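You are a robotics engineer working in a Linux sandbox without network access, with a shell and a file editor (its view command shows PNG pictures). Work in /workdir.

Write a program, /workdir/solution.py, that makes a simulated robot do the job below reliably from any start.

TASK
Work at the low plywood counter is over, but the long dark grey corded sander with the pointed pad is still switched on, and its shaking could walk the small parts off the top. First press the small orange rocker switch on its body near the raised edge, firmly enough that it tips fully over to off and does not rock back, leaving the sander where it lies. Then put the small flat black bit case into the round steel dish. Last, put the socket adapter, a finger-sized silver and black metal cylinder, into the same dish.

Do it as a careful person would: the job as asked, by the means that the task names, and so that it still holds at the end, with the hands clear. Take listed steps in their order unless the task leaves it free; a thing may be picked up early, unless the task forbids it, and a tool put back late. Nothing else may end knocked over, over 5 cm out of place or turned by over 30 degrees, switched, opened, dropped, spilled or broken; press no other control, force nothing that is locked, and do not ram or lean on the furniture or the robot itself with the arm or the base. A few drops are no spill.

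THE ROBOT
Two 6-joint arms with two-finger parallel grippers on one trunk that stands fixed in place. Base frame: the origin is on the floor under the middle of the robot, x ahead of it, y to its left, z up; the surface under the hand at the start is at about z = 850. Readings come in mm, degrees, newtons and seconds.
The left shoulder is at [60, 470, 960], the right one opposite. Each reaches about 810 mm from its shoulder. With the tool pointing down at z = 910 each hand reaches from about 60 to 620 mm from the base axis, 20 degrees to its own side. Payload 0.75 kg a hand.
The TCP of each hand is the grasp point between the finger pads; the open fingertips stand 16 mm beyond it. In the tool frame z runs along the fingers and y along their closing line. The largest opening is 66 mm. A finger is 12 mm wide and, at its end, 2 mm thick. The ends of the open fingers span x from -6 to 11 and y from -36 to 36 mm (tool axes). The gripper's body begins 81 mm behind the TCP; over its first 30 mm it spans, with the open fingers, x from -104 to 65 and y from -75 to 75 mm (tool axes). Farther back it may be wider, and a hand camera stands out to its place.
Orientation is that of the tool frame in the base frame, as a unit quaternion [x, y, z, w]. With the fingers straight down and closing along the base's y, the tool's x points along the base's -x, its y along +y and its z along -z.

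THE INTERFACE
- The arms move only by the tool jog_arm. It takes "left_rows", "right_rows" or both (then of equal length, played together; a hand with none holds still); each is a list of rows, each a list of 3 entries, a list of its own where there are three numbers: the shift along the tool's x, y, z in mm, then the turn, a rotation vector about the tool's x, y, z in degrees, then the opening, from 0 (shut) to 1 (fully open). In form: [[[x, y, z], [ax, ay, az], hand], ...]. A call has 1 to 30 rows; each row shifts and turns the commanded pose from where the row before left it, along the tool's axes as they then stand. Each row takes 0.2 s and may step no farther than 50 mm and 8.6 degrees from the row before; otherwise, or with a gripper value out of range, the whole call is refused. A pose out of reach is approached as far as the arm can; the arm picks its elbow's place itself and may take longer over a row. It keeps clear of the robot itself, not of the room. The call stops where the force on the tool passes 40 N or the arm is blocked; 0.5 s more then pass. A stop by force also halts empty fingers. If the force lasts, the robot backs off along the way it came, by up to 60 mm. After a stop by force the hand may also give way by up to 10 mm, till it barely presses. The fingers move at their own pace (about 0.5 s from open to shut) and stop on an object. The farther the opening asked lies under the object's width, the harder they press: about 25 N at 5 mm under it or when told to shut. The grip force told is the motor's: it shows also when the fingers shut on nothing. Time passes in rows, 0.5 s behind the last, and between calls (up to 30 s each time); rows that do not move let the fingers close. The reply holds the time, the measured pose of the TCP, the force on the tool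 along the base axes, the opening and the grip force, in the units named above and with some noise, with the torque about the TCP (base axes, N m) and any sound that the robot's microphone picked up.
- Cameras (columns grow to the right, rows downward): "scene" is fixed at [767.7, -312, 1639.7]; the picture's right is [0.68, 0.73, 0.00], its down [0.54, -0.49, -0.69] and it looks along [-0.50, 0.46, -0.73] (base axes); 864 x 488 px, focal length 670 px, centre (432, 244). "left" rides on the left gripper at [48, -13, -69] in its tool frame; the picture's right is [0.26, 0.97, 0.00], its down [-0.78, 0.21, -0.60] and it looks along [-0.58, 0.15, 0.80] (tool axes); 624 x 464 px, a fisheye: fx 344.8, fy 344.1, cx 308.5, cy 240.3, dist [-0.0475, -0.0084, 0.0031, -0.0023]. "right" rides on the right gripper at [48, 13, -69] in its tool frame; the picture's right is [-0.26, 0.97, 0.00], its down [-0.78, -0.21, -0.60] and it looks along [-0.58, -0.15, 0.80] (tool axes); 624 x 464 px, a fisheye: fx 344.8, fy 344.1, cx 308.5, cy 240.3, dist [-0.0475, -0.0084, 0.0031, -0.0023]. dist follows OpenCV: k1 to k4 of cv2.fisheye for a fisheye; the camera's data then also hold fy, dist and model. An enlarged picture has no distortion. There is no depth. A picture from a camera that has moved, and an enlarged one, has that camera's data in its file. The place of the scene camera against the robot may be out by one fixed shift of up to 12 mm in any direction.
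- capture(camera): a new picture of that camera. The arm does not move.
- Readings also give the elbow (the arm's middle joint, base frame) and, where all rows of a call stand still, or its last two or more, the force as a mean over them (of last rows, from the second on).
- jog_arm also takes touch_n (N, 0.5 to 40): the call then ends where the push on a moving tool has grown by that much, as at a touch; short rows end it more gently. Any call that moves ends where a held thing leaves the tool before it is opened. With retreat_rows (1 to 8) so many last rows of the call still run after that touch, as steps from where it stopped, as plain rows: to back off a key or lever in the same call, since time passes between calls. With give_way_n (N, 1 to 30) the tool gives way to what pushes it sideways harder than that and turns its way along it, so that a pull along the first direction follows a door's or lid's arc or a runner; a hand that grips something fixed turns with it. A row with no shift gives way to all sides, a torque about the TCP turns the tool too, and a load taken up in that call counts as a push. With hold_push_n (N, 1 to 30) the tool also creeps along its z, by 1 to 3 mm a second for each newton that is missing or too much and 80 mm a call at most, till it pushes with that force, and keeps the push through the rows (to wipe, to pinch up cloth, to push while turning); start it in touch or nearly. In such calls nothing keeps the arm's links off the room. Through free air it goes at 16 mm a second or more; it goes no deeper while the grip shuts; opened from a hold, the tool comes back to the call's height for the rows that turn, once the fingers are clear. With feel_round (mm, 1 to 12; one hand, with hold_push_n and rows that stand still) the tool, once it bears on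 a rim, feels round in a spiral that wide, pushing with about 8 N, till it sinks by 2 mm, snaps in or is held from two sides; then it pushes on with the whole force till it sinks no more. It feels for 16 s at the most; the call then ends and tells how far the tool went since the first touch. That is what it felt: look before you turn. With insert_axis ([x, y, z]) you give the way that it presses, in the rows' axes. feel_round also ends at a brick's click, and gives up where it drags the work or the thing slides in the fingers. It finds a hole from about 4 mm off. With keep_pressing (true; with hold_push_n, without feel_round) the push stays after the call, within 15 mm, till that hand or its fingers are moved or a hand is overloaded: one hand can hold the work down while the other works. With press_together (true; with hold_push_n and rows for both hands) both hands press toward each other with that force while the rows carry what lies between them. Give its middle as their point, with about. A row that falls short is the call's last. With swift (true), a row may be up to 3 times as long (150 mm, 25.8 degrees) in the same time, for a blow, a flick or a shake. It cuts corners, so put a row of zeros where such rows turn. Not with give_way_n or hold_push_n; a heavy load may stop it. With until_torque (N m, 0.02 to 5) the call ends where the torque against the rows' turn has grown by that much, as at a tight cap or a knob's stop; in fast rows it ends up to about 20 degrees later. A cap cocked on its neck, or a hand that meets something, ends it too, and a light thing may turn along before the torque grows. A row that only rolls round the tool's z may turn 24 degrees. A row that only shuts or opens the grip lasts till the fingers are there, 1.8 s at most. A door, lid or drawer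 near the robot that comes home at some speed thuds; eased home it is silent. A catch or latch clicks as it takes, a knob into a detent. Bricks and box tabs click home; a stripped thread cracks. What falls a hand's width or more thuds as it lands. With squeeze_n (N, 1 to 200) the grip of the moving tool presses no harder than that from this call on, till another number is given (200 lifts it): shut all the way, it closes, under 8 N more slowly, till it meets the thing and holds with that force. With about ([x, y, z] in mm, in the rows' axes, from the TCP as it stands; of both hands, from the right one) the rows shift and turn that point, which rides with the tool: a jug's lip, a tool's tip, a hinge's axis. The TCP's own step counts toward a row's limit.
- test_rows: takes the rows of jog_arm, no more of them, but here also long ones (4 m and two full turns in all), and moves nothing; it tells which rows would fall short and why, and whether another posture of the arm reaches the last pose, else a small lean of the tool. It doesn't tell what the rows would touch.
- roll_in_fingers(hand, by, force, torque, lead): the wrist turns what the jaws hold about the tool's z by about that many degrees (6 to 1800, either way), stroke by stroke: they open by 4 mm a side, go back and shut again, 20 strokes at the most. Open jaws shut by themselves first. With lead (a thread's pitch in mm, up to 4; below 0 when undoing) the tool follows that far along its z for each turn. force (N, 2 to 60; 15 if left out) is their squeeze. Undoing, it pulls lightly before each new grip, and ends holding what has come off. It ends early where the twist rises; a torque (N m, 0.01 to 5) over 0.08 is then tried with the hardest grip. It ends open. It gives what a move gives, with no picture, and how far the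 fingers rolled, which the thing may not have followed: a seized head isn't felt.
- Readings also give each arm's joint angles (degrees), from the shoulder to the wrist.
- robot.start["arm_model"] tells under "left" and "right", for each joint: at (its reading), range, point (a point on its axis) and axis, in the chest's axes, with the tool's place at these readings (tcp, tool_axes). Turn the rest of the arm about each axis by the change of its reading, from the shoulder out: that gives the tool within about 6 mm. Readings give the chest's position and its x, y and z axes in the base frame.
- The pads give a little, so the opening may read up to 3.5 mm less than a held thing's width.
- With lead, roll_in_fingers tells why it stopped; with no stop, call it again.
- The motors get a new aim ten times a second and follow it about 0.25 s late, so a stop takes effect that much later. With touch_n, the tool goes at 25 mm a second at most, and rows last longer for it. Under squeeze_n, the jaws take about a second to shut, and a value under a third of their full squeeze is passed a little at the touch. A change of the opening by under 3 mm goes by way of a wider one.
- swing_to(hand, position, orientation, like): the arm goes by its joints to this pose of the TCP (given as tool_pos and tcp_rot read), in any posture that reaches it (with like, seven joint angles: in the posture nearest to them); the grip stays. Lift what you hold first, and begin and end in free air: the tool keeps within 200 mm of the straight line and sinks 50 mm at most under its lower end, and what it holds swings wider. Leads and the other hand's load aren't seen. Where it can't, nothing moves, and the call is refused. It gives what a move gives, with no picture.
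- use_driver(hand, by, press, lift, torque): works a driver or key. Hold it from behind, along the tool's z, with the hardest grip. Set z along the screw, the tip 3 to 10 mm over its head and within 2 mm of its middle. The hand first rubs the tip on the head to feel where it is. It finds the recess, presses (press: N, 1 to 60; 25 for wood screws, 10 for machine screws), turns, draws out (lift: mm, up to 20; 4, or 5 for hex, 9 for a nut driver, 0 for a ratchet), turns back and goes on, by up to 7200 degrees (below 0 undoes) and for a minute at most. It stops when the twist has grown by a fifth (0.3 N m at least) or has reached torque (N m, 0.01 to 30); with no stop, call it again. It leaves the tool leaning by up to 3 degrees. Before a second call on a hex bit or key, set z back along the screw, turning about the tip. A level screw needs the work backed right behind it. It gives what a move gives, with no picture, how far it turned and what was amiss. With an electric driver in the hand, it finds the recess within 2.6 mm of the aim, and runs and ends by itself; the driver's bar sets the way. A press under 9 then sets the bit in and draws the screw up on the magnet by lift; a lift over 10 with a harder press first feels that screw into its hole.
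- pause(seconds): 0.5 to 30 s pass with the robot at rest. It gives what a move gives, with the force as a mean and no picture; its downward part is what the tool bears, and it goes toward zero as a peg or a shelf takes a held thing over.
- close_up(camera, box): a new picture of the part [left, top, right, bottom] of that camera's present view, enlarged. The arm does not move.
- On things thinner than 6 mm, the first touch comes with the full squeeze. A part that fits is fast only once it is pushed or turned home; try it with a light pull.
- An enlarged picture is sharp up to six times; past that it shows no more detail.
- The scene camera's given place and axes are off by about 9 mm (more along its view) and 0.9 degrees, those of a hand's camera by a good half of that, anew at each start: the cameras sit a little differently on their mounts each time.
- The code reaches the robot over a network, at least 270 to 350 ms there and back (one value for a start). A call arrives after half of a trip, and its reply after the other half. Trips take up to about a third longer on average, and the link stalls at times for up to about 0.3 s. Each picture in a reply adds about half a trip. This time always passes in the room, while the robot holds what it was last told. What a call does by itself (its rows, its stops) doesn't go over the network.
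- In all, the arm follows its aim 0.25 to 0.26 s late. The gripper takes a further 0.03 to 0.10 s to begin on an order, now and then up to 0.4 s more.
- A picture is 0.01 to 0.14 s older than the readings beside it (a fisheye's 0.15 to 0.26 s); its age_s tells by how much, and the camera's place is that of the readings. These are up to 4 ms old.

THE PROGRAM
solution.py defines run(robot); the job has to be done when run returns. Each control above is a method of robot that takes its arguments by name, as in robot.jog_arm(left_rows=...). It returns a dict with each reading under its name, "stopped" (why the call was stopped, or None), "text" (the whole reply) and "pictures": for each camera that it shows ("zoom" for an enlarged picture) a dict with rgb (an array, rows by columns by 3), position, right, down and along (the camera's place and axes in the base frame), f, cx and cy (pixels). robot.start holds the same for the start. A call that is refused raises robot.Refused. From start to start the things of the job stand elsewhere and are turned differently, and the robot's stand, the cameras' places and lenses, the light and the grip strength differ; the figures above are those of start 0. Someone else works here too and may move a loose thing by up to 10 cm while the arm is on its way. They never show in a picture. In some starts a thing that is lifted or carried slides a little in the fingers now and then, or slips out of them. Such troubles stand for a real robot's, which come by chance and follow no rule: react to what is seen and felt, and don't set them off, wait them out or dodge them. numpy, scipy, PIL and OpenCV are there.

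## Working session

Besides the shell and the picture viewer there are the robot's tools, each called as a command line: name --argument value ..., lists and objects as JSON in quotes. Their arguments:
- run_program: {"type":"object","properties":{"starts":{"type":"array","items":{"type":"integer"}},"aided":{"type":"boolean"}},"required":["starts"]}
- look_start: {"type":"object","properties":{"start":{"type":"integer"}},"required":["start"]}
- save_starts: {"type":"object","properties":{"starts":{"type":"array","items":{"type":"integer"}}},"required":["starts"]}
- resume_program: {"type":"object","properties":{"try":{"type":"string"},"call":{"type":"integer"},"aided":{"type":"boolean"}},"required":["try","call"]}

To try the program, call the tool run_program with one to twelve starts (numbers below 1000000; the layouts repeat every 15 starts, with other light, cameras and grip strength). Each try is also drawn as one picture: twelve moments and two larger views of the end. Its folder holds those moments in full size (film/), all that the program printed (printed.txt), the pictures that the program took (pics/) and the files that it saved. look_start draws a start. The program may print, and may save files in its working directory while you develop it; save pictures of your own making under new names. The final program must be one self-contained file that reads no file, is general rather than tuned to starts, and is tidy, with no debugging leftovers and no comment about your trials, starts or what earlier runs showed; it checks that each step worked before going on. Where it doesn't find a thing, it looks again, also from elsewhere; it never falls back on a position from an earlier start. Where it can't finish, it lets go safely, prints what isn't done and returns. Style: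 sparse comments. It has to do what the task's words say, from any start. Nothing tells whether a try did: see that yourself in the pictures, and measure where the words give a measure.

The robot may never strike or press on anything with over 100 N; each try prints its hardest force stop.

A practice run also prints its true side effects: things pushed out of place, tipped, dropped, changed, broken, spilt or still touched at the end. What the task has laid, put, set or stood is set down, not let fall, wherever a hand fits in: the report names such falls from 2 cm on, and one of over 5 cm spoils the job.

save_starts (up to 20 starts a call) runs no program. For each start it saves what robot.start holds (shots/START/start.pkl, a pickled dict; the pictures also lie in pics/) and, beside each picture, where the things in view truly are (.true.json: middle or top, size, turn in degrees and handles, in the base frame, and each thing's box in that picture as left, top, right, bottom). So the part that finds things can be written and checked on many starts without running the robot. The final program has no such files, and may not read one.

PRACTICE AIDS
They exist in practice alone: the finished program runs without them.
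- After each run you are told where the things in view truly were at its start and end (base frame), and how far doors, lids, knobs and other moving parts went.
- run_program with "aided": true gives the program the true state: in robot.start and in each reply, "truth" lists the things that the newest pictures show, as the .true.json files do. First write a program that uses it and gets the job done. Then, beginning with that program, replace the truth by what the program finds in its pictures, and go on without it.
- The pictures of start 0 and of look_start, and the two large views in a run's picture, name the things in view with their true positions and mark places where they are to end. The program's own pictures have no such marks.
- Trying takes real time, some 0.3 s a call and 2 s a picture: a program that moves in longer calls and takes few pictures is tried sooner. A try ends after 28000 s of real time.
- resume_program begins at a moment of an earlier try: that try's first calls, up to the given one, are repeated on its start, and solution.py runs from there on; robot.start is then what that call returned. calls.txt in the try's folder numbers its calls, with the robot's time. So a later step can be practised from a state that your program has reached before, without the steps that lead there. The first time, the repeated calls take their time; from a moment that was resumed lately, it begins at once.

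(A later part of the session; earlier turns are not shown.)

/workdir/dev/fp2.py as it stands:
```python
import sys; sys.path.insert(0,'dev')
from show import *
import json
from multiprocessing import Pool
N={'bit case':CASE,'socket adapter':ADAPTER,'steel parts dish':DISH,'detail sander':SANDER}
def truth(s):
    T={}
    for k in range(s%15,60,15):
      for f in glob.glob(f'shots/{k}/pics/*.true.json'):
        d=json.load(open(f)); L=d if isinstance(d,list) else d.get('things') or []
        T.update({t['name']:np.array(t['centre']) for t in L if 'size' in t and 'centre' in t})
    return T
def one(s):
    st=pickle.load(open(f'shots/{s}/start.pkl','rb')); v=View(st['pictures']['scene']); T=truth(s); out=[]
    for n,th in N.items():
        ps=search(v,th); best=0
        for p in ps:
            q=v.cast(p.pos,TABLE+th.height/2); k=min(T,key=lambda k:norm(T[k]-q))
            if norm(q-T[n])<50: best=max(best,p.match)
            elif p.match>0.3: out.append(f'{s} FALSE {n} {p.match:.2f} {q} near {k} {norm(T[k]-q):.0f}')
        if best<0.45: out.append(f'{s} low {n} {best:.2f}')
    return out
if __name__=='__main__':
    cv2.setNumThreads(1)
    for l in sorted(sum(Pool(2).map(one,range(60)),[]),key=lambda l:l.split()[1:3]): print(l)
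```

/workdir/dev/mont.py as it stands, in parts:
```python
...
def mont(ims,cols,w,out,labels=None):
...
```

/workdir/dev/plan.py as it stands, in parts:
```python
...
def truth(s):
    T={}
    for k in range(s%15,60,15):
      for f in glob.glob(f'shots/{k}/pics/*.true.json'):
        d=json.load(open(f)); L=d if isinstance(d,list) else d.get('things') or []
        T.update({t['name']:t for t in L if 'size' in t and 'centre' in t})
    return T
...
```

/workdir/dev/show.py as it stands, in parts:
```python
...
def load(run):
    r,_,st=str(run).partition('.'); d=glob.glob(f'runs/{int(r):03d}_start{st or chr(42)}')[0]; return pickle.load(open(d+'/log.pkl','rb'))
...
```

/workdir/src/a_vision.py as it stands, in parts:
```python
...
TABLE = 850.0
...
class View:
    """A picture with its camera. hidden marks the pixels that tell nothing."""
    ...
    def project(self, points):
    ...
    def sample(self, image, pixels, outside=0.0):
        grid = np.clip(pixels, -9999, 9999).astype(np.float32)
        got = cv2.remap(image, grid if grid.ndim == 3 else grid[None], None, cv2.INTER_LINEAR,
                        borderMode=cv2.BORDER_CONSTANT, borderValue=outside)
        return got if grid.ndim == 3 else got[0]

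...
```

```bash
cd /workdir; cat src/b_things.py
```

```text
# ---------------------------------------------------------------- the things

@dataclass(eq=False)
class Thing:
    name: str
    parts: list             # convex shapes about its middle, x along its length
    length: float
    width: float
    height: float
    alike: int              # it looks the same after this turn
    colours: list           # (colour, from x, to x, least share)
    telling: float = 0.9    # share of its outline that has to be in view to be sure of it

    def lying(self, xy, yaw=0.0):
        return Pose(np.array([xy[0], xy[1], TABLE + self.height / 2]), turn(UP * yaw))

    def distance(self, pose, points):
        """From the thing's footprint to the points, seen from above."""
        local = abs((points - pose.pos) @ pose.flat.rot)
        along = np.maximum(local[..., 0] - (self.length - self.width) / 2, 0)
        return np.hypot(along, local[..., 1]) - self.width / 2


CASE = Thing("bit case", [block((89.8, 39.3, 15), 3.2)], 90, 40, 16, 180,
             [("charcoal", -38, 38, 0.95)])
ADAPTER = Thing("socket adapter",
                [rod(16, (-37.5, 10), (-36, 11), (0.5, 11), (2.5, 9)),
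                 rod(16, (2.5, 8.6), (36, 8.6), (37.5, 7.2))], 75, 22, 22, 360,
                [("charcoal", 8, 33, 0.45), ("chrome", -33, -4, 0.25)])
DISH = Thing("dish", [rod(48, (21, 75))[:, ::-1]], 150, 150, 42, 1,
             [("solid", -50, 50, 0.8)], 0.35)
SANDER = Thing("sander",
               [rod(16, (-150, 24.5), (-145, 28.5), (-78, 34), (0, 31.5)),
                rod(16, (0, 31), (48, 35), (89, 27.5), (94, 22.5)),
                rod(16, (90, 21), (114, 21)),
                np.array([[x, y, z] for x, y in ((150, 0), (77, 35), (77, -35))
                          for z in (-32.0, -25.0)])], 300, 70, 67, 360,
               [("charcoal", -130, 80, 0.65)], 0.5)
DISH_FLOOR = 14.0

ROCKER_PIVOT = np.array([-5.0, 22.0, 8.5])
ROCKER_ON, ROCKER_OFF = 41.0, 11.0
ROCKER_EDGE = np.array([0.0, 19.5, 4.4])


def rocker(angle):
    return [(block((12.8, 30, 8.8), 3.0) + 7 * EY) @ turn(EX * angle).T]


def rocker_edge(pivot, angle):
    return pivot.pos + pivot.rot @ turn(EX * angle) @ ROCKER_EDGE


def slab(*levels):
    return np.array([[x, y, z] for z, xs, ys in levels for x in xs for y in ys], float)


FINGER = slab((16, (8.6, -1.3), (-0.1, 1.6)), (-34, (18.7, -19), (4.7, 23.1)))
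KNUCKLE = slab((-34, (18.7, -19), (4.7, 23.1)), (-42, (27, -22), (5, 29)),
               (-62, (27, -30), (6, 31)), (-80, (20, -30), (4, 31)))
TIP = np.array([3.65, 0.0, 16.0])


def fingers(opening, pieces=(FINGER,)):
    return [(piece + EY * opening / 2) * [1, side, 1] for side in (1, -1) for piece in pieces]


def likeness(view, thing, pose):
    """0 to 1: how well the picture bears out the thing at this pose."""
    coloured = 1.0
    for colour, start, end, share in thing.colours:
        spots = np.mgrid[start:end:15j, -0.3:0.3:5j, 2:3].reshape(3, -1).T * [1, thing.width, 1]
        pixels = view.project(pose.place([spots])[0])
        visible = view.sample(view.hidden, pixels, 1.0) == 0
        right = view.sample(getattr(view, colour), pixels) > 0.5
        coloured *= min(1.0, right[visible].sum() / max(visible.sum(), 10) / share) ** 2
    if norm(pose.pos - view.eye) < 420:     # from near, the outline tells more than the colours
        coloured = 0.65 + 0.35 * coloured
    return pose.match * min(1.0, pose.shown / thing.telling) * coloured


def candidates(view, thing, low, high, count):
    """The likeliest poses on the counter between two corners, by matching the silhouette."""
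    cell = max(2.5, thing.length / 50)
    middle = (np.array(low) + high) / 2
    level = np.vstack(thing.lying(middle).place(thing.parts))[:, 2].mean()
    grid = np.moveaxis(np.mgrid[low[0]:high[0]:cell, low[1]:high[1]:cell], 0, 2)
    pixels = view.project(np.dstack([grid, np.full(grid.shape[:2], level)]))
    plan = view.sample((2 * view.solid - 1) * (1 - view.hidden), pixels)
    half = int((thing.length / 2 + 45) / cell)
    yaws = np.arange(0, thing.alike, 6 if thing.length > 200 else 12)
    scores = []
    for yaw in yaws:
        shape = np.zeros((2 * half + 1,) * 2, np.uint8)
        for part in thing.lying(middle, yaw).place(thing.parts):
            flat = view.cast(part, level)[:, :2] - middle
            corners = np.clip(flat[:, ::-1] / cell + half, -999, 999).round().astype(np.int32)
            cv2.fillConvexPoly(shape, cv2.convexHull(corners), 1)
        gap = cv2.distanceTransform(1 - shape, cv2.DIST_L2, 3)
        core, ring = cv2.erode(shape, np.ones((3, 3), np.uint8)), (gap > 1) & (gap < 5)
        kernel = (core / max(core.sum(), 1) - ring / max(ring.sum(), 1)).astype(np.float32)
        scores.append(cv2.filter2D(plan, -1, kernel, borderType=cv2.BORDER_CONSTANT))
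    best, which = np.max(scores, 0), np.argmax(scores, 0)
    found = []
    while len(found) < count and best.max() > 0.6:
        at = np.unravel_index(best.argmax(), best.shape)
        found.append(thing.lying(grid[at], yaws[which[at]]))
        best[norm(grid - grid[at], axis=2) < thing.length / 2] = 0
    return found


def refine(view, thing, guess, either_end=False):
    """Fit the thing from a rough pose; the result's match is its likeness."""
    fine = max(1.5, 2 * norm(guess.pos - view.eye) / view.f, thing.length / 100)
    reaches = np.geomspace(max(0.3 * min(thing.width, 60), 8), fine, 7)
    tilt = 7 if view.fisheye else 1
    poses = []
    for flip in (0, 180) if either_end and thing.alike == 360 else (0,):
        start = Pose(guess.pos, guess.rot @ turn(UP * flip))
        pose = fit(view, thing.parts, start, [*reaches, fine], 20, (tilt, tilt, 20))
        pose.match = likeness(view, thing, pose) * (abs(pose.pos[2] - guess.pos[2]) < 45)
        poses.append(pose)
    return likeliest(poses)


def search(view, thing, near=None, radius=140):
    """Fitted poses of the thing in this picture, the best first."""
    if near is None:
        low, high = (120, -480), (720, 560)
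    else:
        low, high = (near[:2] + sign * (radius + thing.length / 2) for sign in (-1, 1))
    poses = [refine(view, thing, guess, True) for guess in candidates(view, thing, low, high, 4)]
    return sorted(poses, key=lambda p: -p.match)


def search_dish(view, thing, dish):
    """The thing's likeliest pose in the dish. Steel takes any colour, so only edges count."""
    level = dish.pos + UP * (DISH_FLOOR + (thing.height - DISH.height) / 2)
    grid = np.moveaxis(np.mgrid[-85:86, -85:86, 0:1][..., 0], 0, 2)
    radius = norm(grid, axis=2)
    pixels = view.project(grid + level)
    plan = view.sample(view.colour, pixels)
    slope = sum(unit_step * cv2.Sobel(plan, -1, *order, scale=1 / 8)
                for unit_step, order in ((1, (0, 1)), (1j, (1, 0))))
    edges = (slope ** 2).sum(2)
    grain = np.median(abs(edges)[radius < 55])
    clear = cv2.dilate(view.sample(view.hidden, pixels, 1.0), np.ones((3, 3))) == 0
    edges = clear * edges / (abs(edges) + 3 * grain + 5e-5)
    edges = [cv2.GaussianBlur(part.astype(np.float32), (0, 0), 1.0)
             for part in (edges.real, edges.imag)]
    best = Pose(level, np.eye(3))
    for yaw in range(0, thing.alike, 4):
        pose = Pose(level, turn(UP * yaw))
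        points, normals = outline(pose.place(thing.parts), view.eye, 1.5)
        flat = view.cast(points, level[2]) - level
        cells = np.clip(flat[:, :2].round().astype(int) + 65, 0, 130)
        facing = unit(normals[:, :2]) @ [1, 1j]
        sides = []
        for side in (flat @ pose.rot[:, 1] > 0, flat @ pose.rot[:, 1] < 0):
            kernel = np.zeros((131, 131), np.complex64)
            np.add.at(kernel, tuple(cells[side].T), facing[side] ** 2 / side.sum())
            sides.append(sum(cv2.filter2D(part, -1, weights, borderType=cv2.BORDER_CONSTANT)
                             for part, weights in zip(edges, (kernel.real, kernel.imag))))
        score = np.minimum(*sides)
        for end in (-0.5, 0.5):
            score[norm(grid + end * thing.length * pose.rot[:, 0], axis=2) > 66] = 0
        if score.max() > best.match:
            best = Pose(level + grid.reshape(-1, 3)[score.argmax()], pose.rot, score.max())
    return best
```

```bash
cd /workdir; cat src/a_vision.py
```

```text
"""Switch the sander off, then lay the bit case and the socket adapter in the steel dish.

The scene camera gives rough places. The last centimetres are steered by the hand cameras,
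by fitting each thing's outline relative to the fingertips. Units: mm, degrees, newtons.
"""
from dataclasses import dataclass
from functools import cached_property
from itertools import product

import cv2
import numpy as np
from numpy.linalg import norm
from scipy.ndimage import gaussian_filter1d
from scipy.spatial.transform import Rotation

TABLE = 850.0
EX, EY, UP = np.eye(3)


# ---------------------------------------------------------------- geometry

def turn(vector):
    return Rotation.from_rotvec(vector, degrees=True).as_matrix()


def turn_of(matrix):
    return Rotation.from_matrix(matrix).as_rotvec(degrees=True)


def heading(v):
    return np.degrees(np.arctan2(v[1], v[0]))


def unit(v):
    return v / norm(v, axis=-1, keepdims=True)


def ramp(x, low, high):
    return np.clip((x - low) / (high - low), 0, 1)


def swing(a, b):
    """The least turn that takes the direction a to b."""
    axis = np.cross(a, b)
    return axis / (norm(axis) + 1e-12) * np.degrees(np.arctan2(norm(axis), a @ b))


def wrap(angle, period=360):
    return (angle + period / 2) % period - period / 2


def block(size, chamfer):
    half = np.array(size) / 2
    return np.array([sign * (half - chamfer * (1 - axis))
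                     for sign in np.array(list(product((-1, 1), repeat=3))) for axis in np.eye(3)])


def rod(sides, *rings, phase=0.0):
    """Corners of a faceted body along x; rings are (x, radius)."""
    a = 2 * np.pi * (np.arange(sides) + phase) / sides
    return np.vstack([np.c_[np.full(sides, x), r * np.cos(a), r * np.sin(a)] for x, r in rings])


# ---------------------------------------------------------------- pictures

class View:
    """A picture with its camera. hidden marks the pixels that tell nothing."""

    def __init__(self, picture):
        self.picture = picture
        self.rgb = np.asarray(picture["rgb"])
        u, _, vt = np.linalg.svd(np.array([picture[k] for k in ("right", "down", "along")]).T)
        self.axes = u @ vt
        self.eye = np.array(picture["position"], float)
        self.f = picture["f"]
        self.fisheye = picture.get("model") == "fisheye"
        self.hidden = np.zeros(self.rgb.shape[:2], np.float32)
        if self.fisheye:
            v, u = np.indices(self.hidden.shape)
            self.hidden[np.hypot(u - picture["cx"], v - picture["cy"]) > 0.96 * self.f] = 1

    def project(self, points):
        c = (np.asarray(points, float) - self.eye) @ self.axes
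        if self.fisheye:
            r = np.hypot(c[..., 0], c[..., 1]) + 1e-9
            a = np.minimum(np.arctan2(r, c[..., 2]), 1.45)
            scale = a * np.polyval([*self.picture["dist"][::-1], 1], a * a) / r
        else:
            scale = 1 / np.maximum(c[..., 2], 1.0)
        focal = [self.f, self.picture.get("fy", self.f)]
        return c[..., :2] * scale[..., None] * focal + [self.picture["cx"] - 0.5,
                                                         self.picture["cy"] - 0.5]

    def cast(self, points, level):
        """Where the lines of sight through the points meet that height."""
        ray = points - self.eye
        return self.eye + ray * (level - self.eye[2]) / ray[..., 2:]

    def sample(self, image, pixels, outside=0.0):
        grid = np.clip(pixels, -9999, 9999).astype(np.float32)
        got = cv2.remap(image, grid if grid.ndim == 3 else grid[None], None, cv2.INTER_LINEAR,
                        borderMode=cv2.BORDER_CONSTANT, borderValue=outside)
        return got if grid.ndim == 3 else got[0]

    def hide(self, parts, margin=5):
        mask = np.zeros(self.hidden.shape, np.uint8)
        for part in parts:
            edge = self.project(outline([part], self.eye, 4.0)[0])
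            cv2.fillPoly(mask, [np.clip(edge, -9999, 9999).round().astype(np.int32)], 1)
        self.hidden[cv2.dilate(mask, np.ones((2 * margin + 1,) * 2, np.uint8)) > 0] = 1

    @cached_property
    def colour(self):
        """Log brightness, warmth and green tint."""
        log = np.log(cv2.GaussianBlur(self.rgb.astype(np.float32), (0, 0), 0.7) + 12)
        red, green, blue = cv2.split(log)
        return np.dstack([log.mean(2), red - blue, green - (red + blue) / 2])

    @cached_property
    def off_wood(self):
        """The colour less that of the plywood nearby."""
        grid = np.mgrid[220:680:4, -340:460:5, TABLE:TABLE + 1].reshape(3, -1).T
        pixels = self.project(grid)
        pixels = pixels[self.sample(self.hidden, pixels, 1.0) == 0]
        seen = self.sample(self.colour, pixels) if len(pixels) > 50 else self.colour.reshape(-1, 3)
        seen = seen[seen[:, 0] >= np.percentile(seen[:, 0], 85) - 0.4]
        seen = seen[seen[:, 1] >= np.percentile(seen[:, 1], 75) - 0.1]
        off = self.colour - np.median(seen, 0)
        wood = (off[..., 0] > -0.55) & (abs(off[..., 1]) < 0.11) & (abs(off[..., 2]) < 0.05)
        wood = wood * (1 - self.hidden)
        near = cv2.blur(cv2.blur(np.dstack([off * wood[..., None], wood]), (51, 51)), (51, 51))
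        return off - near[..., :3] / (near[..., 3:] + 0.1)

    @cached_property
    def solid(self):
        """0 on the plywood and its shadows, 1 on other things."""
        light, warmth, _ = cv2.split(self.off_wood)
        return np.minimum(ramp(-warmth, 0.03, 0.16) + ramp(warmth, 0.3, 0.5)
                          + ramp(-light, 0.5, 0.95), 1)

    @cached_property
    def orange(self):
        return ramp(self.off_wood[..., 1] / 2 - self.off_wood[..., 2], 0.06, 0.26)

    @cached_property
    def chrome(self):
        light, warmth, green = cv2.split(self.off_wood)
        return np.maximum(ramp(green - warmth / 4, 0.07, 0.11), (light > 0) & (warmth < -0.12))

    @cached_property
    def charcoal(self):
        light, warmth, _ = cv2.split(self.off_wood)
        return (1 - self.chrome) * ((light < -0.2) & (warmth < -0.1) & (warmth > -0.62))


# ---------------------------------------------------------------- outline fitting

@dataclass
class Pose:
    pos: np.ndarray
    rot: np.ndarray
    match: float = 0.0      # share of the visible outline that lies on an edge in the picture
    shown: float = 0.0      # share of the outline that is visible

    def place(self, parts):
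        return [part @ self.rot.T + self.pos for part in parts]

    def __matmul__(self, other):
        return Pose(self.pos + self.rot @ other.pos, self.rot @ other.rot)

    def __add__(self, shift):
        return Pose(self.pos + shift, self.rot)

    @property
    def inverse(self):
        return Pose(-self.pos @ self.rot, self.rot.T)

    @property
    def flat(self):
        return Pose(self.pos, turn(UP * self.yaw), self.match, self.shown)

    @property
    def yaw(self):
        return heading(self.rot[:, 0])


def likeliest(poses):
    return max(poses, key=lambda pose: pose.match)


def outline(parts, eye, step):
    """Points on the joint silhouette of convex parts, and the outward direction at each."""
    ahead = unit(unit(np.vstack(parts) - eye).mean(0))
    side = unit(np.cross(ahead, np.eye(3)[np.argmin(abs(ahead))]))
    frame = np.array([side, np.cross(ahead, side), ahead]).T
    points, normals, cones = [], [], []
    for part in parts:
        c = (part - eye) @ frame
        flat = 1000 * c[:, :2] / np.maximum(c[:, 2:], 1.0)
        a = part[cv2.convexHull(flat.astype(np.float32), returnPoints=False)[:, 0]]
        b = np.roll(a, -1, 0)
        out = unit(np.cross(b - eye, a - eye) + 1e-12)
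        run = np.r_[0, np.cumsum(norm(b - a, axis=1))]
        at = np.arange(step / 2, run[-1], step)
        i = np.searchsorted(run, at) - 1
        points.append(a[i] + (b - a)[i] * ((at - run[i]) / np.diff(run)[i])[:, None])
        normals.append(out[i])
        cones.append(out)
    owner = np.concatenate([np.full(len(p), k) for k, p in enumerate(points)])
    points, normals = np.vstack(points), np.vstack(normals)
    keep = np.ones(len(points), bool)
    for k, cone in enumerate(cones):
        keep &= (owner == k) | (((points - eye) @ cone.T).max(1) > 0.3)
    return points[keep], normals[keep]


def find_edges(view, inside, points, normals, reach):
    """For each outline point: how far out the picture's edge lies, how clear, and if visible."""
    pixel = np.median(norm(points - view.eye, axis=1)) / view.f
    step = max(0.7 * pixel, reach / 25)
    n = int(np.ceil(reach / step)) + 8
    s = np.arange(-n, n + 1) * step
    pixels = view.project(points[:, None] + normals[:, None] * s[:, None])
    hidden = view.sample(view.hidden, pixels, 1.0)
    drop = -gaussian_filter1d(view.sample(inside, pixels), 3.0, axis=1, order=1) * 7.5
    colour = view.sample(view.colour, pixels)
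    colour[..., 0] = np.exp(colour[..., 0] - np.percentile(colour[..., 0], 90))
    sharp = norm(gaussian_filter1d(colour, 1.2, axis=1, order=1) * [2, 1.5, 1.5], axis=2)
    clear = np.clip(drop, 0, 1) * (gaussian_filter1d(hidden, 2.0, axis=1) < 0.1)
    strength = np.minimum(clear, 0.4) * sharp
    score = strength * np.exp(-0.5 * (s / (reach + step)) ** 2)
    score[:, :7] = score[:, -7:] = 0
    rows, best = np.arange(len(points)), np.clip(score.argmax(1), 1, 2 * n - 1)
    a, b, c = (strength[rows, best + k] for k in (-1, 0, 1))
    between = np.clip((c - a) / (2 * np.maximum(2 * b - a - c, 1e-6)), -1, 1)
    weight = np.clip((clear[rows, best] - 0.1) / 0.3, 0, 1)
    return s[best] + between * step, weight, hidden[:, n - 3:n + 4].max(1) == 0


def fit(view, parts, guess, reaches, shift_sd, turn_sd, inside=None, use=None):
    """Move the parts from the guessed pose till their outline lies on the picture's edges.

    shift_sd and turn_sd say how far the guess may be out; use picks outline points to go by.
    """
    inside = view.solid if inside is None else inside
    prior = 1 / np.r_[np.broadcast_to(shift_sd, 3), np.radians(np.broadcast_to(turn_sd, 3))]
    pose = Pose(np.array(guess.pos, float), guess.rot)
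    step = np.ptp(np.vstack(parts), axis=0).max() / 60
    for reach in reaches:
        points, normals = outline(pose.place(parts), view.eye, step)
        if use:
            keep = use((points - pose.pos) @ pose.rot)
            points, normals = points[keep], normals[keep]
        if len(points) < 10:
            return Pose(guess.pos, guess.rot)
        offset, weight, visible = find_edges(view, inside, points, normals, reach)
        slope = np.c_[normals, np.cross(points - pose.pos, normals)]
        back = np.r_[guess.pos - pose.pos, np.radians(turn_of(guess.rot @ pose.rot.T))]
        change = np.zeros(6)
        for spread in (1.0, 0.5, 0.3, 0.2, 0.2):
            w = np.sqrt(weight) / (1 + ((offset - slope @ change) / (spread * reach)) ** 2) / reach
            change = np.linalg.lstsq(np.r_[slope * w[:, None], np.diag(prior)],
                                     np.r_[offset * w, back * prior], rcond=None)[0]
        on_edge = (abs(offset - slope @ change) < reach / 2) & (weight > 0.3) & visible
        pose = Pose(pose.pos + change[:3], turn(np.degrees(change[3:])) @ pose.rot,
                    on_edge.sum() / max(visible.sum(), 10), visible.mean())
    return pose
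```

```bash
cd /workdir; cat src/c_arm.py; cat dev/mk.sh dev/rec.py dev/drop.py dev/show.py dev/sub.py dev/f
```

```text
# ---------------------------------------------------------------- the arms

class Setback(Exception):
    """A step did not work out."""


UPPER_ARM, FOREARM, HAND = 306.0, 300.0, 200.0
EASY_REACH, FULL_REACH = 552.0, 594.0     # from shoulder to wrist
FULL_OPENING = 66.0
TRAVEL_HEIGHT = TABLE + 125
# How far a joint's command must lead it, backward and forward, to overcome its friction.
LEAD = np.array([[-0.1, -1.5, -0.45, -0.1, -0.2, -0.15], [0.1, 0.6, 0.35, 0.1, 0.2, 0.15]])


def downward(yaw, pitch=0.0):
    """Fingers down, leaning toward yaw by pitch, with the hand camera behind them."""
    return turn(UP * yaw) @ turn(-EY * pitch) @ np.diag([-1.0, 1.0, -1.0])


def tip_at(point, rot):
    return Pose(point - rot @ TIP, rot)


class Arm:
    def __init__(self, robot, side):
        self.robot, self.side = robot, side
        self.shoulder = np.array([60.0, 470.0 if side == "left" else -470.0, 960.0])
        self.tilt = np.zeros(3)     # of the true hand against its reading, in the arm's plane
        self.mounts = []            # (match, offset) as measured for the hand camera
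        self.load = None            # the thing in the fingers
        self.held = None            # its pose in the tool's frame
        self.opening = FULL_OPENING
        self.lead = np.zeros(6)
        self.clicks = 0
        self.read(robot.start)
        self.first_reading = self.reading

    def read(self, reply):
        self.reading = Pose(np.array(reply[f"{self.side}_tool_pos"], float),
                            Rotation.from_quat(reply[f"{self.side}_tcp_rot"]).as_matrix())
        self.width = reply[f"{self.side}_grip_width"]
        self.force = reply[f"{self.side}_force"]
        self.clicks += "click" in (reply.get("heard") or "")

    def bearing(self, point):
        return heading(point - self.shoulder)

    def skew(self, point):
        return turn(turn(UP * self.bearing(point)) @ self.tilt)

    @property
    def tool(self):
        return Pose(self.reading.pos, self.skew(self.reading.pos) @ self.reading.rot)

    @property
    def load_pose(self):
        return self.tool @ self.held

    def as_read(self, pose):
        return Pose(pose.pos, self.skew(pose.pos).T @ pose.rot)

    def wrist(self, pose):
        return pose.pos - HAND * pose.rot[:, 2] - self.shoulder

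    def joints(self, pose):
        wrist = self.wrist(pose)
        cosine = (wrist @ wrist - UPPER_ARM ** 2 - FOREARM ** 2) / (2 * UPPER_ARM * FOREARM)
        bend = np.arccos(np.clip(cosine, -1, 1))
        dip = -np.arcsin(unit(wrist)[2]) - np.arctan2(FOREARM * np.sin(bend),
                                                      UPPER_ARM + FOREARM * np.cos(bend))
        dip, bend = np.degrees([dip, bend])
        forearm = turn(UP * heading(wrist)) @ turn(EY * (dip + bend))
        hand = Rotation.from_matrix(forearm.T @ pose.rot @ turn(EY * -90))
        return np.r_[heading(wrist), dip, bend, hand.as_euler("XYX", degrees=True)]

    def pose_at(self, joints):
        upper = turn(UP * joints[0]) @ turn(EY * joints[1])
        fore = upper @ turn(EY * joints[2])
        hand = fore @ Rotation.from_euler("XYX", joints[3:], degrees=True).as_matrix()
        return Pose(self.shoulder + (UPPER_ARM * upper + FOREARM * fore + HAND * hand)[:, 0],
                    hand @ turn(EY * 90))

    def strain(self, pose):
        """0 where the pose is easy to reach, 1 at the arm's limits."""
        pose = self.as_read(pose)
        wrist, joints = self.wrist(pose), self.joints(pose)
        return max(0, (norm(wrist) - EASY_REACH) / (FULL_REACH - EASY_REACH),
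                   (180 - norm(wrist[:2])) / 40, (joints[4] - 112) / 10, (abs(joints[5]) - 95) / 70)

    def leaning(self, rot, point, pose_for, spare):
        """The pose for this rotation, leaning outward till that much reach is to spare."""
        across = turn(UP * self.bearing(point)) @ -EY
        best = None
        for lean in range(0, 46, 2):
            pose = pose_for(turn(across * lean) @ rot)
            if self.strain(pose) < 1 and pose.rot[2, 2] < -0.55:
                best = pose
                if norm(self.wrist(self.as_read(pose))) < FULL_REACH - spare:
                    break
        if not best:
            raise Setback(f"it is out of the {self.side} arm's reach")
        return best

    def eased(self, pose):
        return self.leaning(pose.rot, pose.pos, lambda rot: Pose(pose.pos, rot), 12)

    def viewpoint(self, point, rot, distance, behind=0.0):
        """A pose from which the hand camera sees the point that far beyond the fingertips."""
        return self.leaning(rot, point, lambda r: tip_at(point + r @ [behind, 0, -distance], r),
                            12 + distance / 7)

    def jog(self, rows):
        for first in range(0, len(rows), 30):
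            reply = self.robot.jog_arm(**{f"{self.side}_rows": rows[first:first + 30]})
            self.read(reply)
            if reply["stopped"]:
                self.lead = np.zeros(6)
                # With the arm stretched out, the joints' friction alone can read as a hard push.
                if "force" in reply["stopped"] and norm(self.wrist(self.reading)) > EASY_REACH:
                    break
                raise Setback(f"the {self.side} arm was {reply['stopped']}")
        if self.load and self.width < self.load.width / 2:
            raise Setback(f"the {self.load.name} is not in the fingers")

    def grip(self, opening):
        self.opening = min(opening, FULL_OPENING)
        self.jog([[[0, 0, 0], [0, 0, 0], self.opening / FULL_OPENING]] * 2)

    def take(self, thing, place):
        """Shut the fingers on the thing, which centres it and sets it square between them."""
        yaw = place.yaw + wrap(heading(self.tool.rot[:, 1]) + 90 - place.yaw, 180)
        self.load, self.held = thing, self.tool.inverse @ Pose(place.pos, turn(UP * yaw))
        self.held.pos[1] = 0
        self.grip(0.0)
        if self.width > thing.width + 4:    # the fingertips may be stuck on the counter
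            self.move(self.tool + UP * 2.5)
        if self.width > thing.width + 4:
            self.release()
            raise Setback(f"the {thing.name} sits askew in the fingers")

    def release(self):
        self.load = None
        self.grip(self.width + 9)
        self.rise()

    def move(self, goal, step=20.0):
        """Go straight to the goal, with the joints' friction fed forward."""
        start, goal = self.reading, self.as_read(goal)
        first, last = self.joints(start), self.joints(goal)
        shift, lean = goal.pos - start.pos, swing(start.rot[:, 2], goal.rot[:, 2])
        spin = abs(last[5] - first[5] - last[0] + first[0])
        shares = np.linspace(0, 1, 2 + int(max(1, norm(shift) / step, (norm(lean) + spin) / 4)))
        path = np.array([self.joints(Pose(start.pos + s * shift, turn(s * lean) @ start.rot))
                         for s in shares])
        path[:, 5] = first[5] + shares * (last[5] - first[5])
        rows = []
        for before, after in zip(path, path[1:]):
            aim = self.pose_at(before + self.lead)
            self.lead = np.clip(self.lead + np.clip(8 * (after - before), -1.4, 1.4), *LEAD)
            row = aim.inverse @ self.pose_at(after + self.lead)
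            rows.append([row.pos.tolist(), turn_of(row.rot).tolist(), self.opening / FULL_OPENING])
        self.jog(rows)

    def settle(self, goal, within=2.5, step=15.0):
        for _ in range(4):
            if (norm(self.reading.pos - goal.pos) < within
                    and norm(turn_of(self.tool.rot @ goal.rot.T)) < 2.5):
                break
            self.move(goal, step)

    def lower(self, goal):
        """Go down in short steps; True if something bears the hand before it gets there."""
        gaps = [self.reading.pos[2] - goal.pos[2]]
        while gaps[-1] > 1.2:
            stage = gaps[-1] - gaps[-1] / np.ceil(gaps[-1] / 7)
            self.move(self.eased(goal + UP * stage), 3.0)
            gaps.append(self.reading.pos[2] - goal.pos[2])
            stalled = len(gaps) > 3 and gaps[-4] - gaps[-1] < 1
            if stalled or self.force[2] > (11 if gaps[-1] - stage > 1.2 else 20):
                return True
        return False

    def rise(self):
        if self.reading.pos[2] < TRAVEL_HEIGHT - 15:
            self.move(self.eased(self.tool + UP * (TRAVEL_HEIGHT - self.reading.pos[2])), 15.0)

    def travel(self, goal):
        """With an empty hand: up, across and down."""
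        self.rise()
        self.opening = FULL_OPENING
        self.settle(self.eased(goal + UP * max(TRAVEL_HEIGHT - goal.pos[2], 0)), 12.0, 20.0)
        self.settle(goal, 12.0)
        if self.width < FULL_OPENING - 2:
            self.grip(FULL_OPENING)

    def park(self):
        self.travel(Pose(self.shoulder * [1, 1.1, 1] + [240, 0, 100], downward(0)))

    def own_view(self, picture):
        """A picture of this hand's camera, placed by the fingers that show in it."""
        view, hand = View(picture), self.reading
        if view.fisheye and self.width > FULL_OPENING - 1 and len(self.mounts) < 9:
            seen = likeliest(fit(view, fingers(FULL_OPENING), hand + x * hand.rot[:, 0],
                                 (8, 6, 4, 2, 1, 1), 8, 0.5, use=lambda p: p[:, 2] > -25)
                             for x in (0, 6, -6))
            note("mount", self.side, (seen.pos - hand.pos) @ hand.rot, seen.match)
            if seen.match > 0.4:
                self.mounts.append((seen.match, (seen.pos - hand.pos) @ hand.rot))
        if self.mounts:
            matches, offsets = map(np.array, zip(*self.mounts))
            view.eye = view.eye - hand.rot @ np.median(offsets[matches > matches.max() - 0.2], 0)
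        skew = self.skew(hand.pos)
        view.eye, view.axes = hand.pos + skew @ (view.eye - hand.pos), skew @ view.axes
        view.hide(self.tool.place(fingers(self.width, (FINGER, KNUCKLE))))
        return view

    def look(self):
        return self.own_view(self.robot.capture(camera=self.side)["pictures"][self.side])

    def look_closely(self, point, size=150):
        """An enlarged picture about the point."""
        lens = View(self.robot.start["pictures"][self.side])
        pixel = lens.project((self.first_reading @ self.tool.inverse).place([point])[0])
        corner = np.clip(pixel - size / 2, 0, np.array(lens.rgb.shape[1::-1]) - size - 1)
        box = [int(c) + extent for extent in (0, size) for c in corner]
        return self.own_view(self.robot.close_up(camera=self.side, box=box)["pictures"]["zoom"])

    def see_load(self):
        """Measure whether the load has slid along the fingers or down them."""
        view, pose = self.look(), self.load_pose
        seen = refine(view, self.load, pose)
        note("held", (self.tool.inverse @ seen).pos, (view.cast(seen.pos, pose.pos[2]) - self.tool.pos) @ self.tool.rot, self.held.pos, seen.match, seen.shown, turn_of(seen.rot @ pose.rot.T), view=view, parts=seen.place(self.load.parts), guess=pose)
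        if seen.match > 0.5:
            pose.pos = view.cast(seen.pos, min(seen.pos[2], pose.pos[2]))
            self.held = self.tool.inverse @ pose

    def correct_tilt(self, fix, pose):
        """Learn that the hand is turned by fix more; gives where a pose just seen then lies."""
        hand = self.reading.pos
        tilt = self.tilt + fix @ turn(UP * self.bearing(hand))
        if norm(tilt) > 10:
            return pose
        self.tilt = tilt
        note("tilt", self.side, tilt, hand + turn(fix) @ (pose.pos - hand))
        return Pose(hand + turn(fix) @ (pose.pos - hand), pose.rot)
cd /workdir; cat src/*.py "$@" > solution.py


import pickle
np.set_printoptions(precision=1,suppress=True,linewidth=200)
class Rec:
    def __init__(s,robot):
        s.r=robot; s.start=robot.start; s.Refused=robot.Refused; s.log=[('start',{},robot.start)]; s.T={}; s.up(robot.start); s.f=open('trace.txt','w'); s.notes=[]
    def up(s,o):
        for t in o.get('truth') or []: s.T[t['name']]=t
    def __getattr__(s,n):
        f=getattr(s.r,n)
        def g(**k):
            o=f(**k); s.log.append((n,k,o)); old=dict(s.T); s.up(o)
            for m in('bit case','socket adapter','steel parts dish','detail sander'):
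                key=lambda t:t and (t['centre'],t['yaw'],t['tilt'])
                if key(old.get(m))!=key(s.T.get(m)): s.say('   TRUE',m,*key(s.T[m]))
            if o.get('heard') or o.get('stopped'): s.say('   EVENT',o.get('heard'),o.get('stopped'))
            return o
        return g
    def save(s): pickle.dump((s.log,s.notes),open('log.pkl','wb')); s.f.close()
    def say(s,*a): print(len(s.log)-1,*[round(float(x),2) if isinstance(x,(float,np.floating)) else x for x in a],file=s.f,flush=True)
def note(*a,view=None,parts=None,**more):
    REC.say('#',*a)
    if view is not None: REC.notes.append(dict(i=len(REC.log)-1,a=[x for x in a if isinstance(x,(str,float,np.floating))],pic=view.picture,eye=view.eye,axes=view.axes,hidden=np.packbits(view.hidden>0),parts=parts,**{k:(v.pos,v.rot) if isinstance(v,Pose) else v for k,v in more.items()}))
_move=Arm.move
def move(s,goal,step=20.):
    try: _move(s,goal,step)
    finally:
        o=s.robot.log[-1][2]; ex=[l for l in o['text'].split('\n') if not l.startswith(('t:','left_','right_','chest','left joints','right joints','heard'))]
        s.robot.say(s.side[0],'tip',goal.pos+goal.rot@TIP,'e',s.tool.pos-goal.pos,'lead',s.lead[[1,2]],'F',np.array(s.force).round(),'w',s.width,ex or '')
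Arm.move=move
_run=globals().get('run') or (lambda r:Job(r).do())
def run(robot):
    global REC
    REC=Rec(robot)
    try: _run(REC)
    except Exception as e:
        import traceback; REC.say('CRASH',traceback.format_exc()); raise SystemExit(repr(e))
    finally: REC.save()

DROPPED=[]; _lid=Job.lay_in_dish
def lid(self,arm):
    t=arm.load
    if t not in DROPPED:
        DROPPED.append(t); rng=np.random.default_rng(int(abs(sum(self.robot.start['left_tool_pos']))*10)+len(DROPPED))
        dish=self.places[DISH]; spot=self.best_spot(arm,arm.held.inverse,self.dish_spots(t))[1]
        r=rng.choice([55,72,82,90,100]); a=rng.choice([0,40,70,90])*(1 if arm.side=='left' else -1)*(1 if dish.pos[0]<320 else -1)
        d=turn(UP*(arm.bearing(dish.pos)+180+a*(1 if dish.pos[0]>=320 else -1)*(-1 if dish.pos[0]>=320 else 1)))@EX
        note('DROP',t.name,r,a,spot.yaw,dish.pos+r*d)
        self.carry(arm,Pose(np.r_[(dish.pos+r*d)[:2],spot.pos[2]],spot.rot),dish.pos[2]-21)
        arm.grip(arm.width+8); arm.grip(0)
    _lid(self,arm)
Job.lay_in_dish=lid
import sys; sys.path[:0]=['dev','src']
import pickle,glob,numpy as np,cv2
from mont import mont
S={'note':lambda *a,**k:None,'__name__':'__main__'}; exec(''.join(open(f).read() for f in sorted(glob.glob('src/*.py'))),S); globals().update({k:v for k,v in S.items() if k!='__name__'})
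np.set_printoptions(precision=1,suppress=True,linewidth=200)
def load(run):
    r,_,st=str(run).partition('.'); d=glob.glob(f'runs/{int(r):03d}_start{st or chr(42)}')[0]; return pickle.load(open(d+'/log.pkl','rb'))
def view(n):
    v=View(n['pic']); v.eye,v.axes=n['eye'],n['axes']; v.hidden=np.unpackbits(n['hidden']).reshape(v.hidden.shape).astype(np.float32); return v
def draw(v,parts,im=None,col=(0,255,0)):
    if im is None: im=v.rgb[...,::-1].copy(); im[v.hidden>0,0]=120
    if parts:
        d=norm(np.vstack(parts).mean(0)-v.eye)/v.f
        for u in v.project(outline(parts,v.eye,7*d)[0]):
            if abs(u).max()<5000: cv2.circle(im,tuple((u*8).round().astype(int)),9,col,-1,cv2.LINE_AA,3)
    return im
if __name__=='__main__':
    ims=[];lab=[]
    for run in sys.argv[1].split(','):
        for n in load(run)[1]:
            l=f"{run}:{n['i']} "+' '.join(x if isinstance(x,str) else f'{x:.2f}' for x in n['a'])
            if len(sys.argv)<3 or any(k in l for k in sys.argv[2:]): ims.append(draw(view(n),n['parts'])); lab.append(l)
    c=min(5,int(np.ceil(len(ims)**.5))); mont(ims,c,min(624,1900//c),'dev/v.png',lab); print(len(ims))
def sub(f,*pairs):
    s=open(f).read()
    for a,b in pairs:
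        assert s.count(a)==1,(f,a,s.count(a))
        s=s.replace(a,b)
    open(f,'w').write(s)
def between(f,a,b,new):
    s=open(f).read(); i=s.index(a); j=s.index(b,i); open(f,'w').write(s[:i]+new+s[j:])
#!/bin/sh
sed 's/lead \[[^]]*\]//; s/  */ /g' | cut -c1-135
```

```bash
cd /workdir; cat dev/plan.py; echo; cat dev/fp3.py; echo; ls shots/59 shots/59/pics; python3 -c "
import json,glob
d=json.load(open(glob.glob('shots/59/pics/*scene*.true.json')[0]))
print(type(d)); 
for t in (d if isinstance(d,list) else d.get('things',d)): print(t)
" | cut -c1-300; cat dev/mont.py
```

```text
import sys; sys.path.insert(0,'dev')
from show import *
import json
N={'detail sander':SANDER,'steel parts dish':DISH,'bit case':CASE,'socket adapter':ADAPTER}
def truth(s):
    T={}
    for k in range(s%15,60,15):
      for f in glob.glob(f'shots/{k}/pics/*.true.json'):
        d=json.load(open(f)); L=d if isinstance(d,list) else d.get('things') or []
        T.update({t['name']:t for t in L if 'size' in t and 'centre' in t})
    return T
def job(s):
    class R: start=pickle.load(open(f'shots/{s}/start.pkl','rb'))
    j=Job(R); j.take_turn=lambda a:a; v=View(R.start['pictures']['scene']); v.solid=0*v.solid; j.scene=lambda:v
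    T=truth(s); j.places={th:th.lying(T[n]['centre'],T[n]['yaw']) for n,th in N.items()}; return j
def sim(j):
    out=''
    for th in (CASE,ADAPTER):
        for k in range(4):
            a,relay=j.plan(th); spots=relay or j.dish_spots(th); c,g=j.best_hold(a,th,spots)
            if g is None: return out+f' FAIL {th.name} {j.places[th].pos[:2]} {j.places[th].yaw:.0f} dish {j.places[DISH].pos[:2]}'
            h=j.places[th].inverse@g; ask=wrap(heading(h.rot[:,1])-90,180); tp=h.pos+h.rot@TIP; h=tip_at(tp,turn(-UP*ask)@h.rot); sp=j.best_spot(a,h,spots)[1]
            out+=f" {a.side[0]}{'R' if relay else 'D'} c{c:.0f} p{np.degrees(np.arccos(-g.rot[2,2])):.0f} a{ask:.0f} x{tp[0]:.0f} w{norm(a.wrist(g)):.0f}/{norm(a.wrist(sp@h)):.0f};"
            if relay: j.places[th]=sp
            else: j.stowed[th]=sp+-j.places[DISH].pos; del j.places[th]; break
        else: return out+' LOOP'
        out+=' ||'
    return out
if __name__=='__main__':
    for s in range(15): print(s,sim(job(s)))
    if len(sys.argv)>1:
        rng=np.random.default_rng(0); bad=0;n=0
        for s in range(15):
            j=job(s); P=dict(j.places)
            for k in range(int(sys.argv[1])):
                th=(CASE,ADAPTER,DISH)[k%3]; j.places=dict(P); j.stowed={}
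                p=th.lying(P[th].pos+turn(UP*rng.uniform(0,360))@EX*rng.uniform(50,100),P[th].yaw+rng.uniform(-15,15))
                ends=p.place([np.outer([-1,0,1],EX*(th.length-th.width)/2)])[0]
                if min(o.distance(q,ends).min() for o,q in P.items() if o is not th)<th.width/2+10 or ends[:,0].min()-th.width/2<185: continue
                j.places[th]=p; n+=1
                try: r=sim(j)
                except Setback as e: r='FAIL '+str(e)
                if 'FAIL' in r or 'LOOP' in r: bad+=1; print(s,th.name,r[-110:])
        print(bad,n)

import sys; sys.path.insert(0,'dev')
from show import *
from fp2 import truth
from multiprocessing import Pool
N={'bit case':CASE,'socket adapter':ADAPTER,'steel parts dish':DISH}
def check(tag,v,T):
    out=[]
    for n,th in N.items():
        for p in search(v,th):
            q=v.cast(p.pos,TABLE+th.height/2); k=min(T,key=lambda k:norm(T[k]-q))
            if norm(q-T[n])>45+0.05*norm(q-v.eye) and p.match>0.45: out.append(f'{tag} {n} {p.match:.2f} shown {p.shown:.2f} {p.pos} d {norm(q-v.eye):.0f} near {k} {norm(T[k]-q):.0f}')
    return out
def one(s):
    if isinstance(s,str):
        log,notes=load(s); T=truth(int(s.split('.')[1])); out=[]; done=set()
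        for n in notes:
            if n['a'][0] in('sight',) and n['i'] not in done:
                done.add(n['i'])
                for e in log[:n['i']+1]: T.update({t['name']:np.array(t['centre']) for t in e[2].get('truth') or [] if 'size' in t and 'centre' in t})
                out+=check(f"{s}:{n['i']}",view(n),T)
        return out
    class R: start=pickle.load(open(f'shots/{s}/start.pkl','rb'))
    return sum((check(f'{s}{side[0]}',Arm(R,side).own_view(R.start['pictures'][side]),truth(s)) for side in('left','right')),[])
if __name__=='__main__':
    cv2.setNumThreads(1)
    L=sum(Pool(2).map(one,['9.7','10.13','10.2','10.8','10.11']+list(range(30)),1),[])
    print(len(L))
    for l in sorted(L,key=lambda l:l.split(' shown')[0][-4:])[::-1][:40]: print(l)

shots/59:
pics
start.pkl

shots/59/pics:
000_left.json
000_left.png
000_left.true.json
000_right.json
000_right.png
000_right.true.json
000_scene.json
000_scene.png
000_scene.true.json
<class 'dict'>
{'name': 'bit case', 'centre': [400.0, -208.0, 858.0], 'size': [90.0, 40.0, 16.0], 'yaw': 135.0, 'tilt': 0, 'foot_top_z': [850.0, 866.0], 'box': [453, 132, 481, 155]}
{'name': 'steel parts dish', 'centre': [372.0, 101.0, 871.0], 'size': [150.0, 146.0, 42.0], 'yaw': -160.0, 'tilt': 0, 'foot_top_z': [850.0, 892.0], 'box': [410, 188, 475, 239]}
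{'name': 'socket adapter', 'centre': [456.0, -93.0, 861.0], 'size': [75.0, 22.0, 22.0], 'yaw': 39.0, 'tilt': 0, 'foot_top_z': [850.0, 872.0], 'box': [420, 156, 449, 170]}
{'name': 'detail sander', 'centre': [550.0, 165.0, 883.0], 'size': [300.0, 70.0, 67.0], 'yaw': -90.0, 'tilt': 0, 'foot_top_z': [850.0, 917.0], 'box': [320, 175, 388, 278]}
import sys,cv2,numpy as np,os
def mont(ims,cols,w,out,labels=None):
    ims=[cv2.resize(i,(w,int(i.shape[0]*w/i.shape[1])),interpolation=cv2.INTER_AREA) for i in ims]
    ims=[cv2.cvtColor(i,cv2.COLOR_GRAY2BGR) if i.ndim==2 else i for i in ims]
    if labels:
        for i,l in zip(ims,labels): cv2.putText(i,str(l),(4,16),0,.55,(0,0,0),3);cv2.putText(i,str(l),(4,16),0,.55,(0,255,255),1)
    rows=[]
    for k in range(0,len(ims),cols):
        r=ims[k:k+cols]; h=max(i.shape[0] for i in r); row=np.zeros((h,w*cols,3),np.uint8)
        for j,i in enumerate(r): row[:i.shape[0],j*w:(j+1)*w]=i
        rows.append(row)
    cv2.imwrite(out,np.vstack(rows))
if __name__=='__main__':
    fs=sys.argv[4:]
    mont([cv2.imread(f) for f in fs],int(sys.argv[2]),int(sys.argv[3]),sys.argv[1],[os.path.basename(f)[:-4] for f in fs])
```

```bash
cd /workdir; cat > dev/top.py <<'E'
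import sys; sys.path.insert(0,'dev')
from show import *
from plan import truth
ims=[]
for s in range(45,60):
    st=pickle.load(open(f'shots/{s}/start.pkl','rb')); v=View(st['pictures']['scene'])
    g=np.moveaxis(np.mgrid[800:60:-2,600:-600:-2,TABLE:TABLE+1][...,0],0,2)
    im=v.sample(v.rgb[...,::-1].copy(),v.project(g))
    for x in range(100,800,100): cv2.line(im,(0,(800-x)//2),(12,(800-x)//2),(0,255,0),1); cv2.putText(im,str(x),(14,(800-x)//2+4),0,.35,(0,255,0))
    for y in range(-500,600,100): cv2.line(im,((600-y)//2,360),((600-y)//2,370),(0,255,0),1); cv2.putText(im,str(y),((600-y)//2-12,356),0,.35,(0,255,0))
    T=truth(s)
    for n,t in T.items():
        if n in('detail sander','steel parts dish','bit case','socket adapter'): cv2.circle(im,(int(600-t['centre'][1])//2,int(800-t['centre'][0])//2),4,(0,0,255),-1)
    print(s,s%15,{n[:8]:t['centre'][:2] for n,t in T.items()})
    ims.append(im)
mont(ims,3,600,'dev/v.png',list(range(45,60)))
E
python3 dev/top.py | sed 's/\.0//g'
```

```text
45 0 {'bit case': [383, -48], 'steel pa': [344, 142], 'socket a': [214, -97], 'detail s': [500, 215], 'digital ': [495, -354], 'laser me': [570, -304]}
46 1 {'bit case': [438, -104], 'steel pa': [275, 150], 'socket a': [285, -63], 'detail s': [500, 215], 'digital ': [495, -352], 'laser me': [570, -302]}
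47 2 {'bit case': [546, 58], 'steel pa': [337, 171], 'socket a': [406, -20], 'detail s': [500, 265], 'digital ': [495, -311], 'laser me': [570, -260], 'pine cle': [520, -660]}
48 3 {'bit case': [432, -183], 'steel pa': [334, 129], 'socket a': [279, -204], 'digital ': [495, -404], 'detail s': [500, 265]}
49 4 {'bit case': [552, -104], 'steel pa': [350, 92], 'socket a': [320, -158], 'detail s': [500, 215], 'digital ': [527, -400]}
50 5 {'bit case': [440, -68], 'steel pa': [276, 43], 'socket a': [219, -298], 'detail s': [500, 165]}
51 6 {'bit case': [452, 36], 'steel pa': [300, 329], 'socket a': [268, 115], 'detail s': [500, 265], 'digital ': [495, -269], 'pine cle': [520, -660]}
52 7 {'bit case': [528, -136], 'steel pa': [356, 193], 'socket a': [277, -40], 'detail s': [550, 215]}
53 8 {'bit case': [526, -60], 'steel pa': [306, 57], 'socket a': [346, -235], 'detail s': [500, 165]}
54 9 {'bit case': [503, -132], 'steel pa': [348, 75], 'socket a': [304, -228], 'detail s': [500, 215]}
55 10 {'bit case': [529, 38], 'steel pa': [304, 185], 'socket a': [312, -57], 'detail s': [500, 265], 'digital ': [495, -297], 'laser me': [570, -247], 'pine cle': [520, -660]}
56 11 {'bit case': [427, -191], 'steel pa': [341, -11], 'socket a': [380, -282], 'digital ': [527, -450], 'detail s': [500, 165], 'laser me': [602, -400]}
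57 12 {'bit case': [401, -176], 'steel pa': [331, 93], 'socket a': [248, -189], 'detail s': [500, 215]}
58 13 {'bit case': [384, -147], 'steel pa': [277, 158], 'socket a': [297, -165], 'detail s': [500, 265]}
59 14 {'bit case': [400, -208], 'steel pa': [372, 101], 'socket a': [456, -93], 'detail s': [550, 165]}
```

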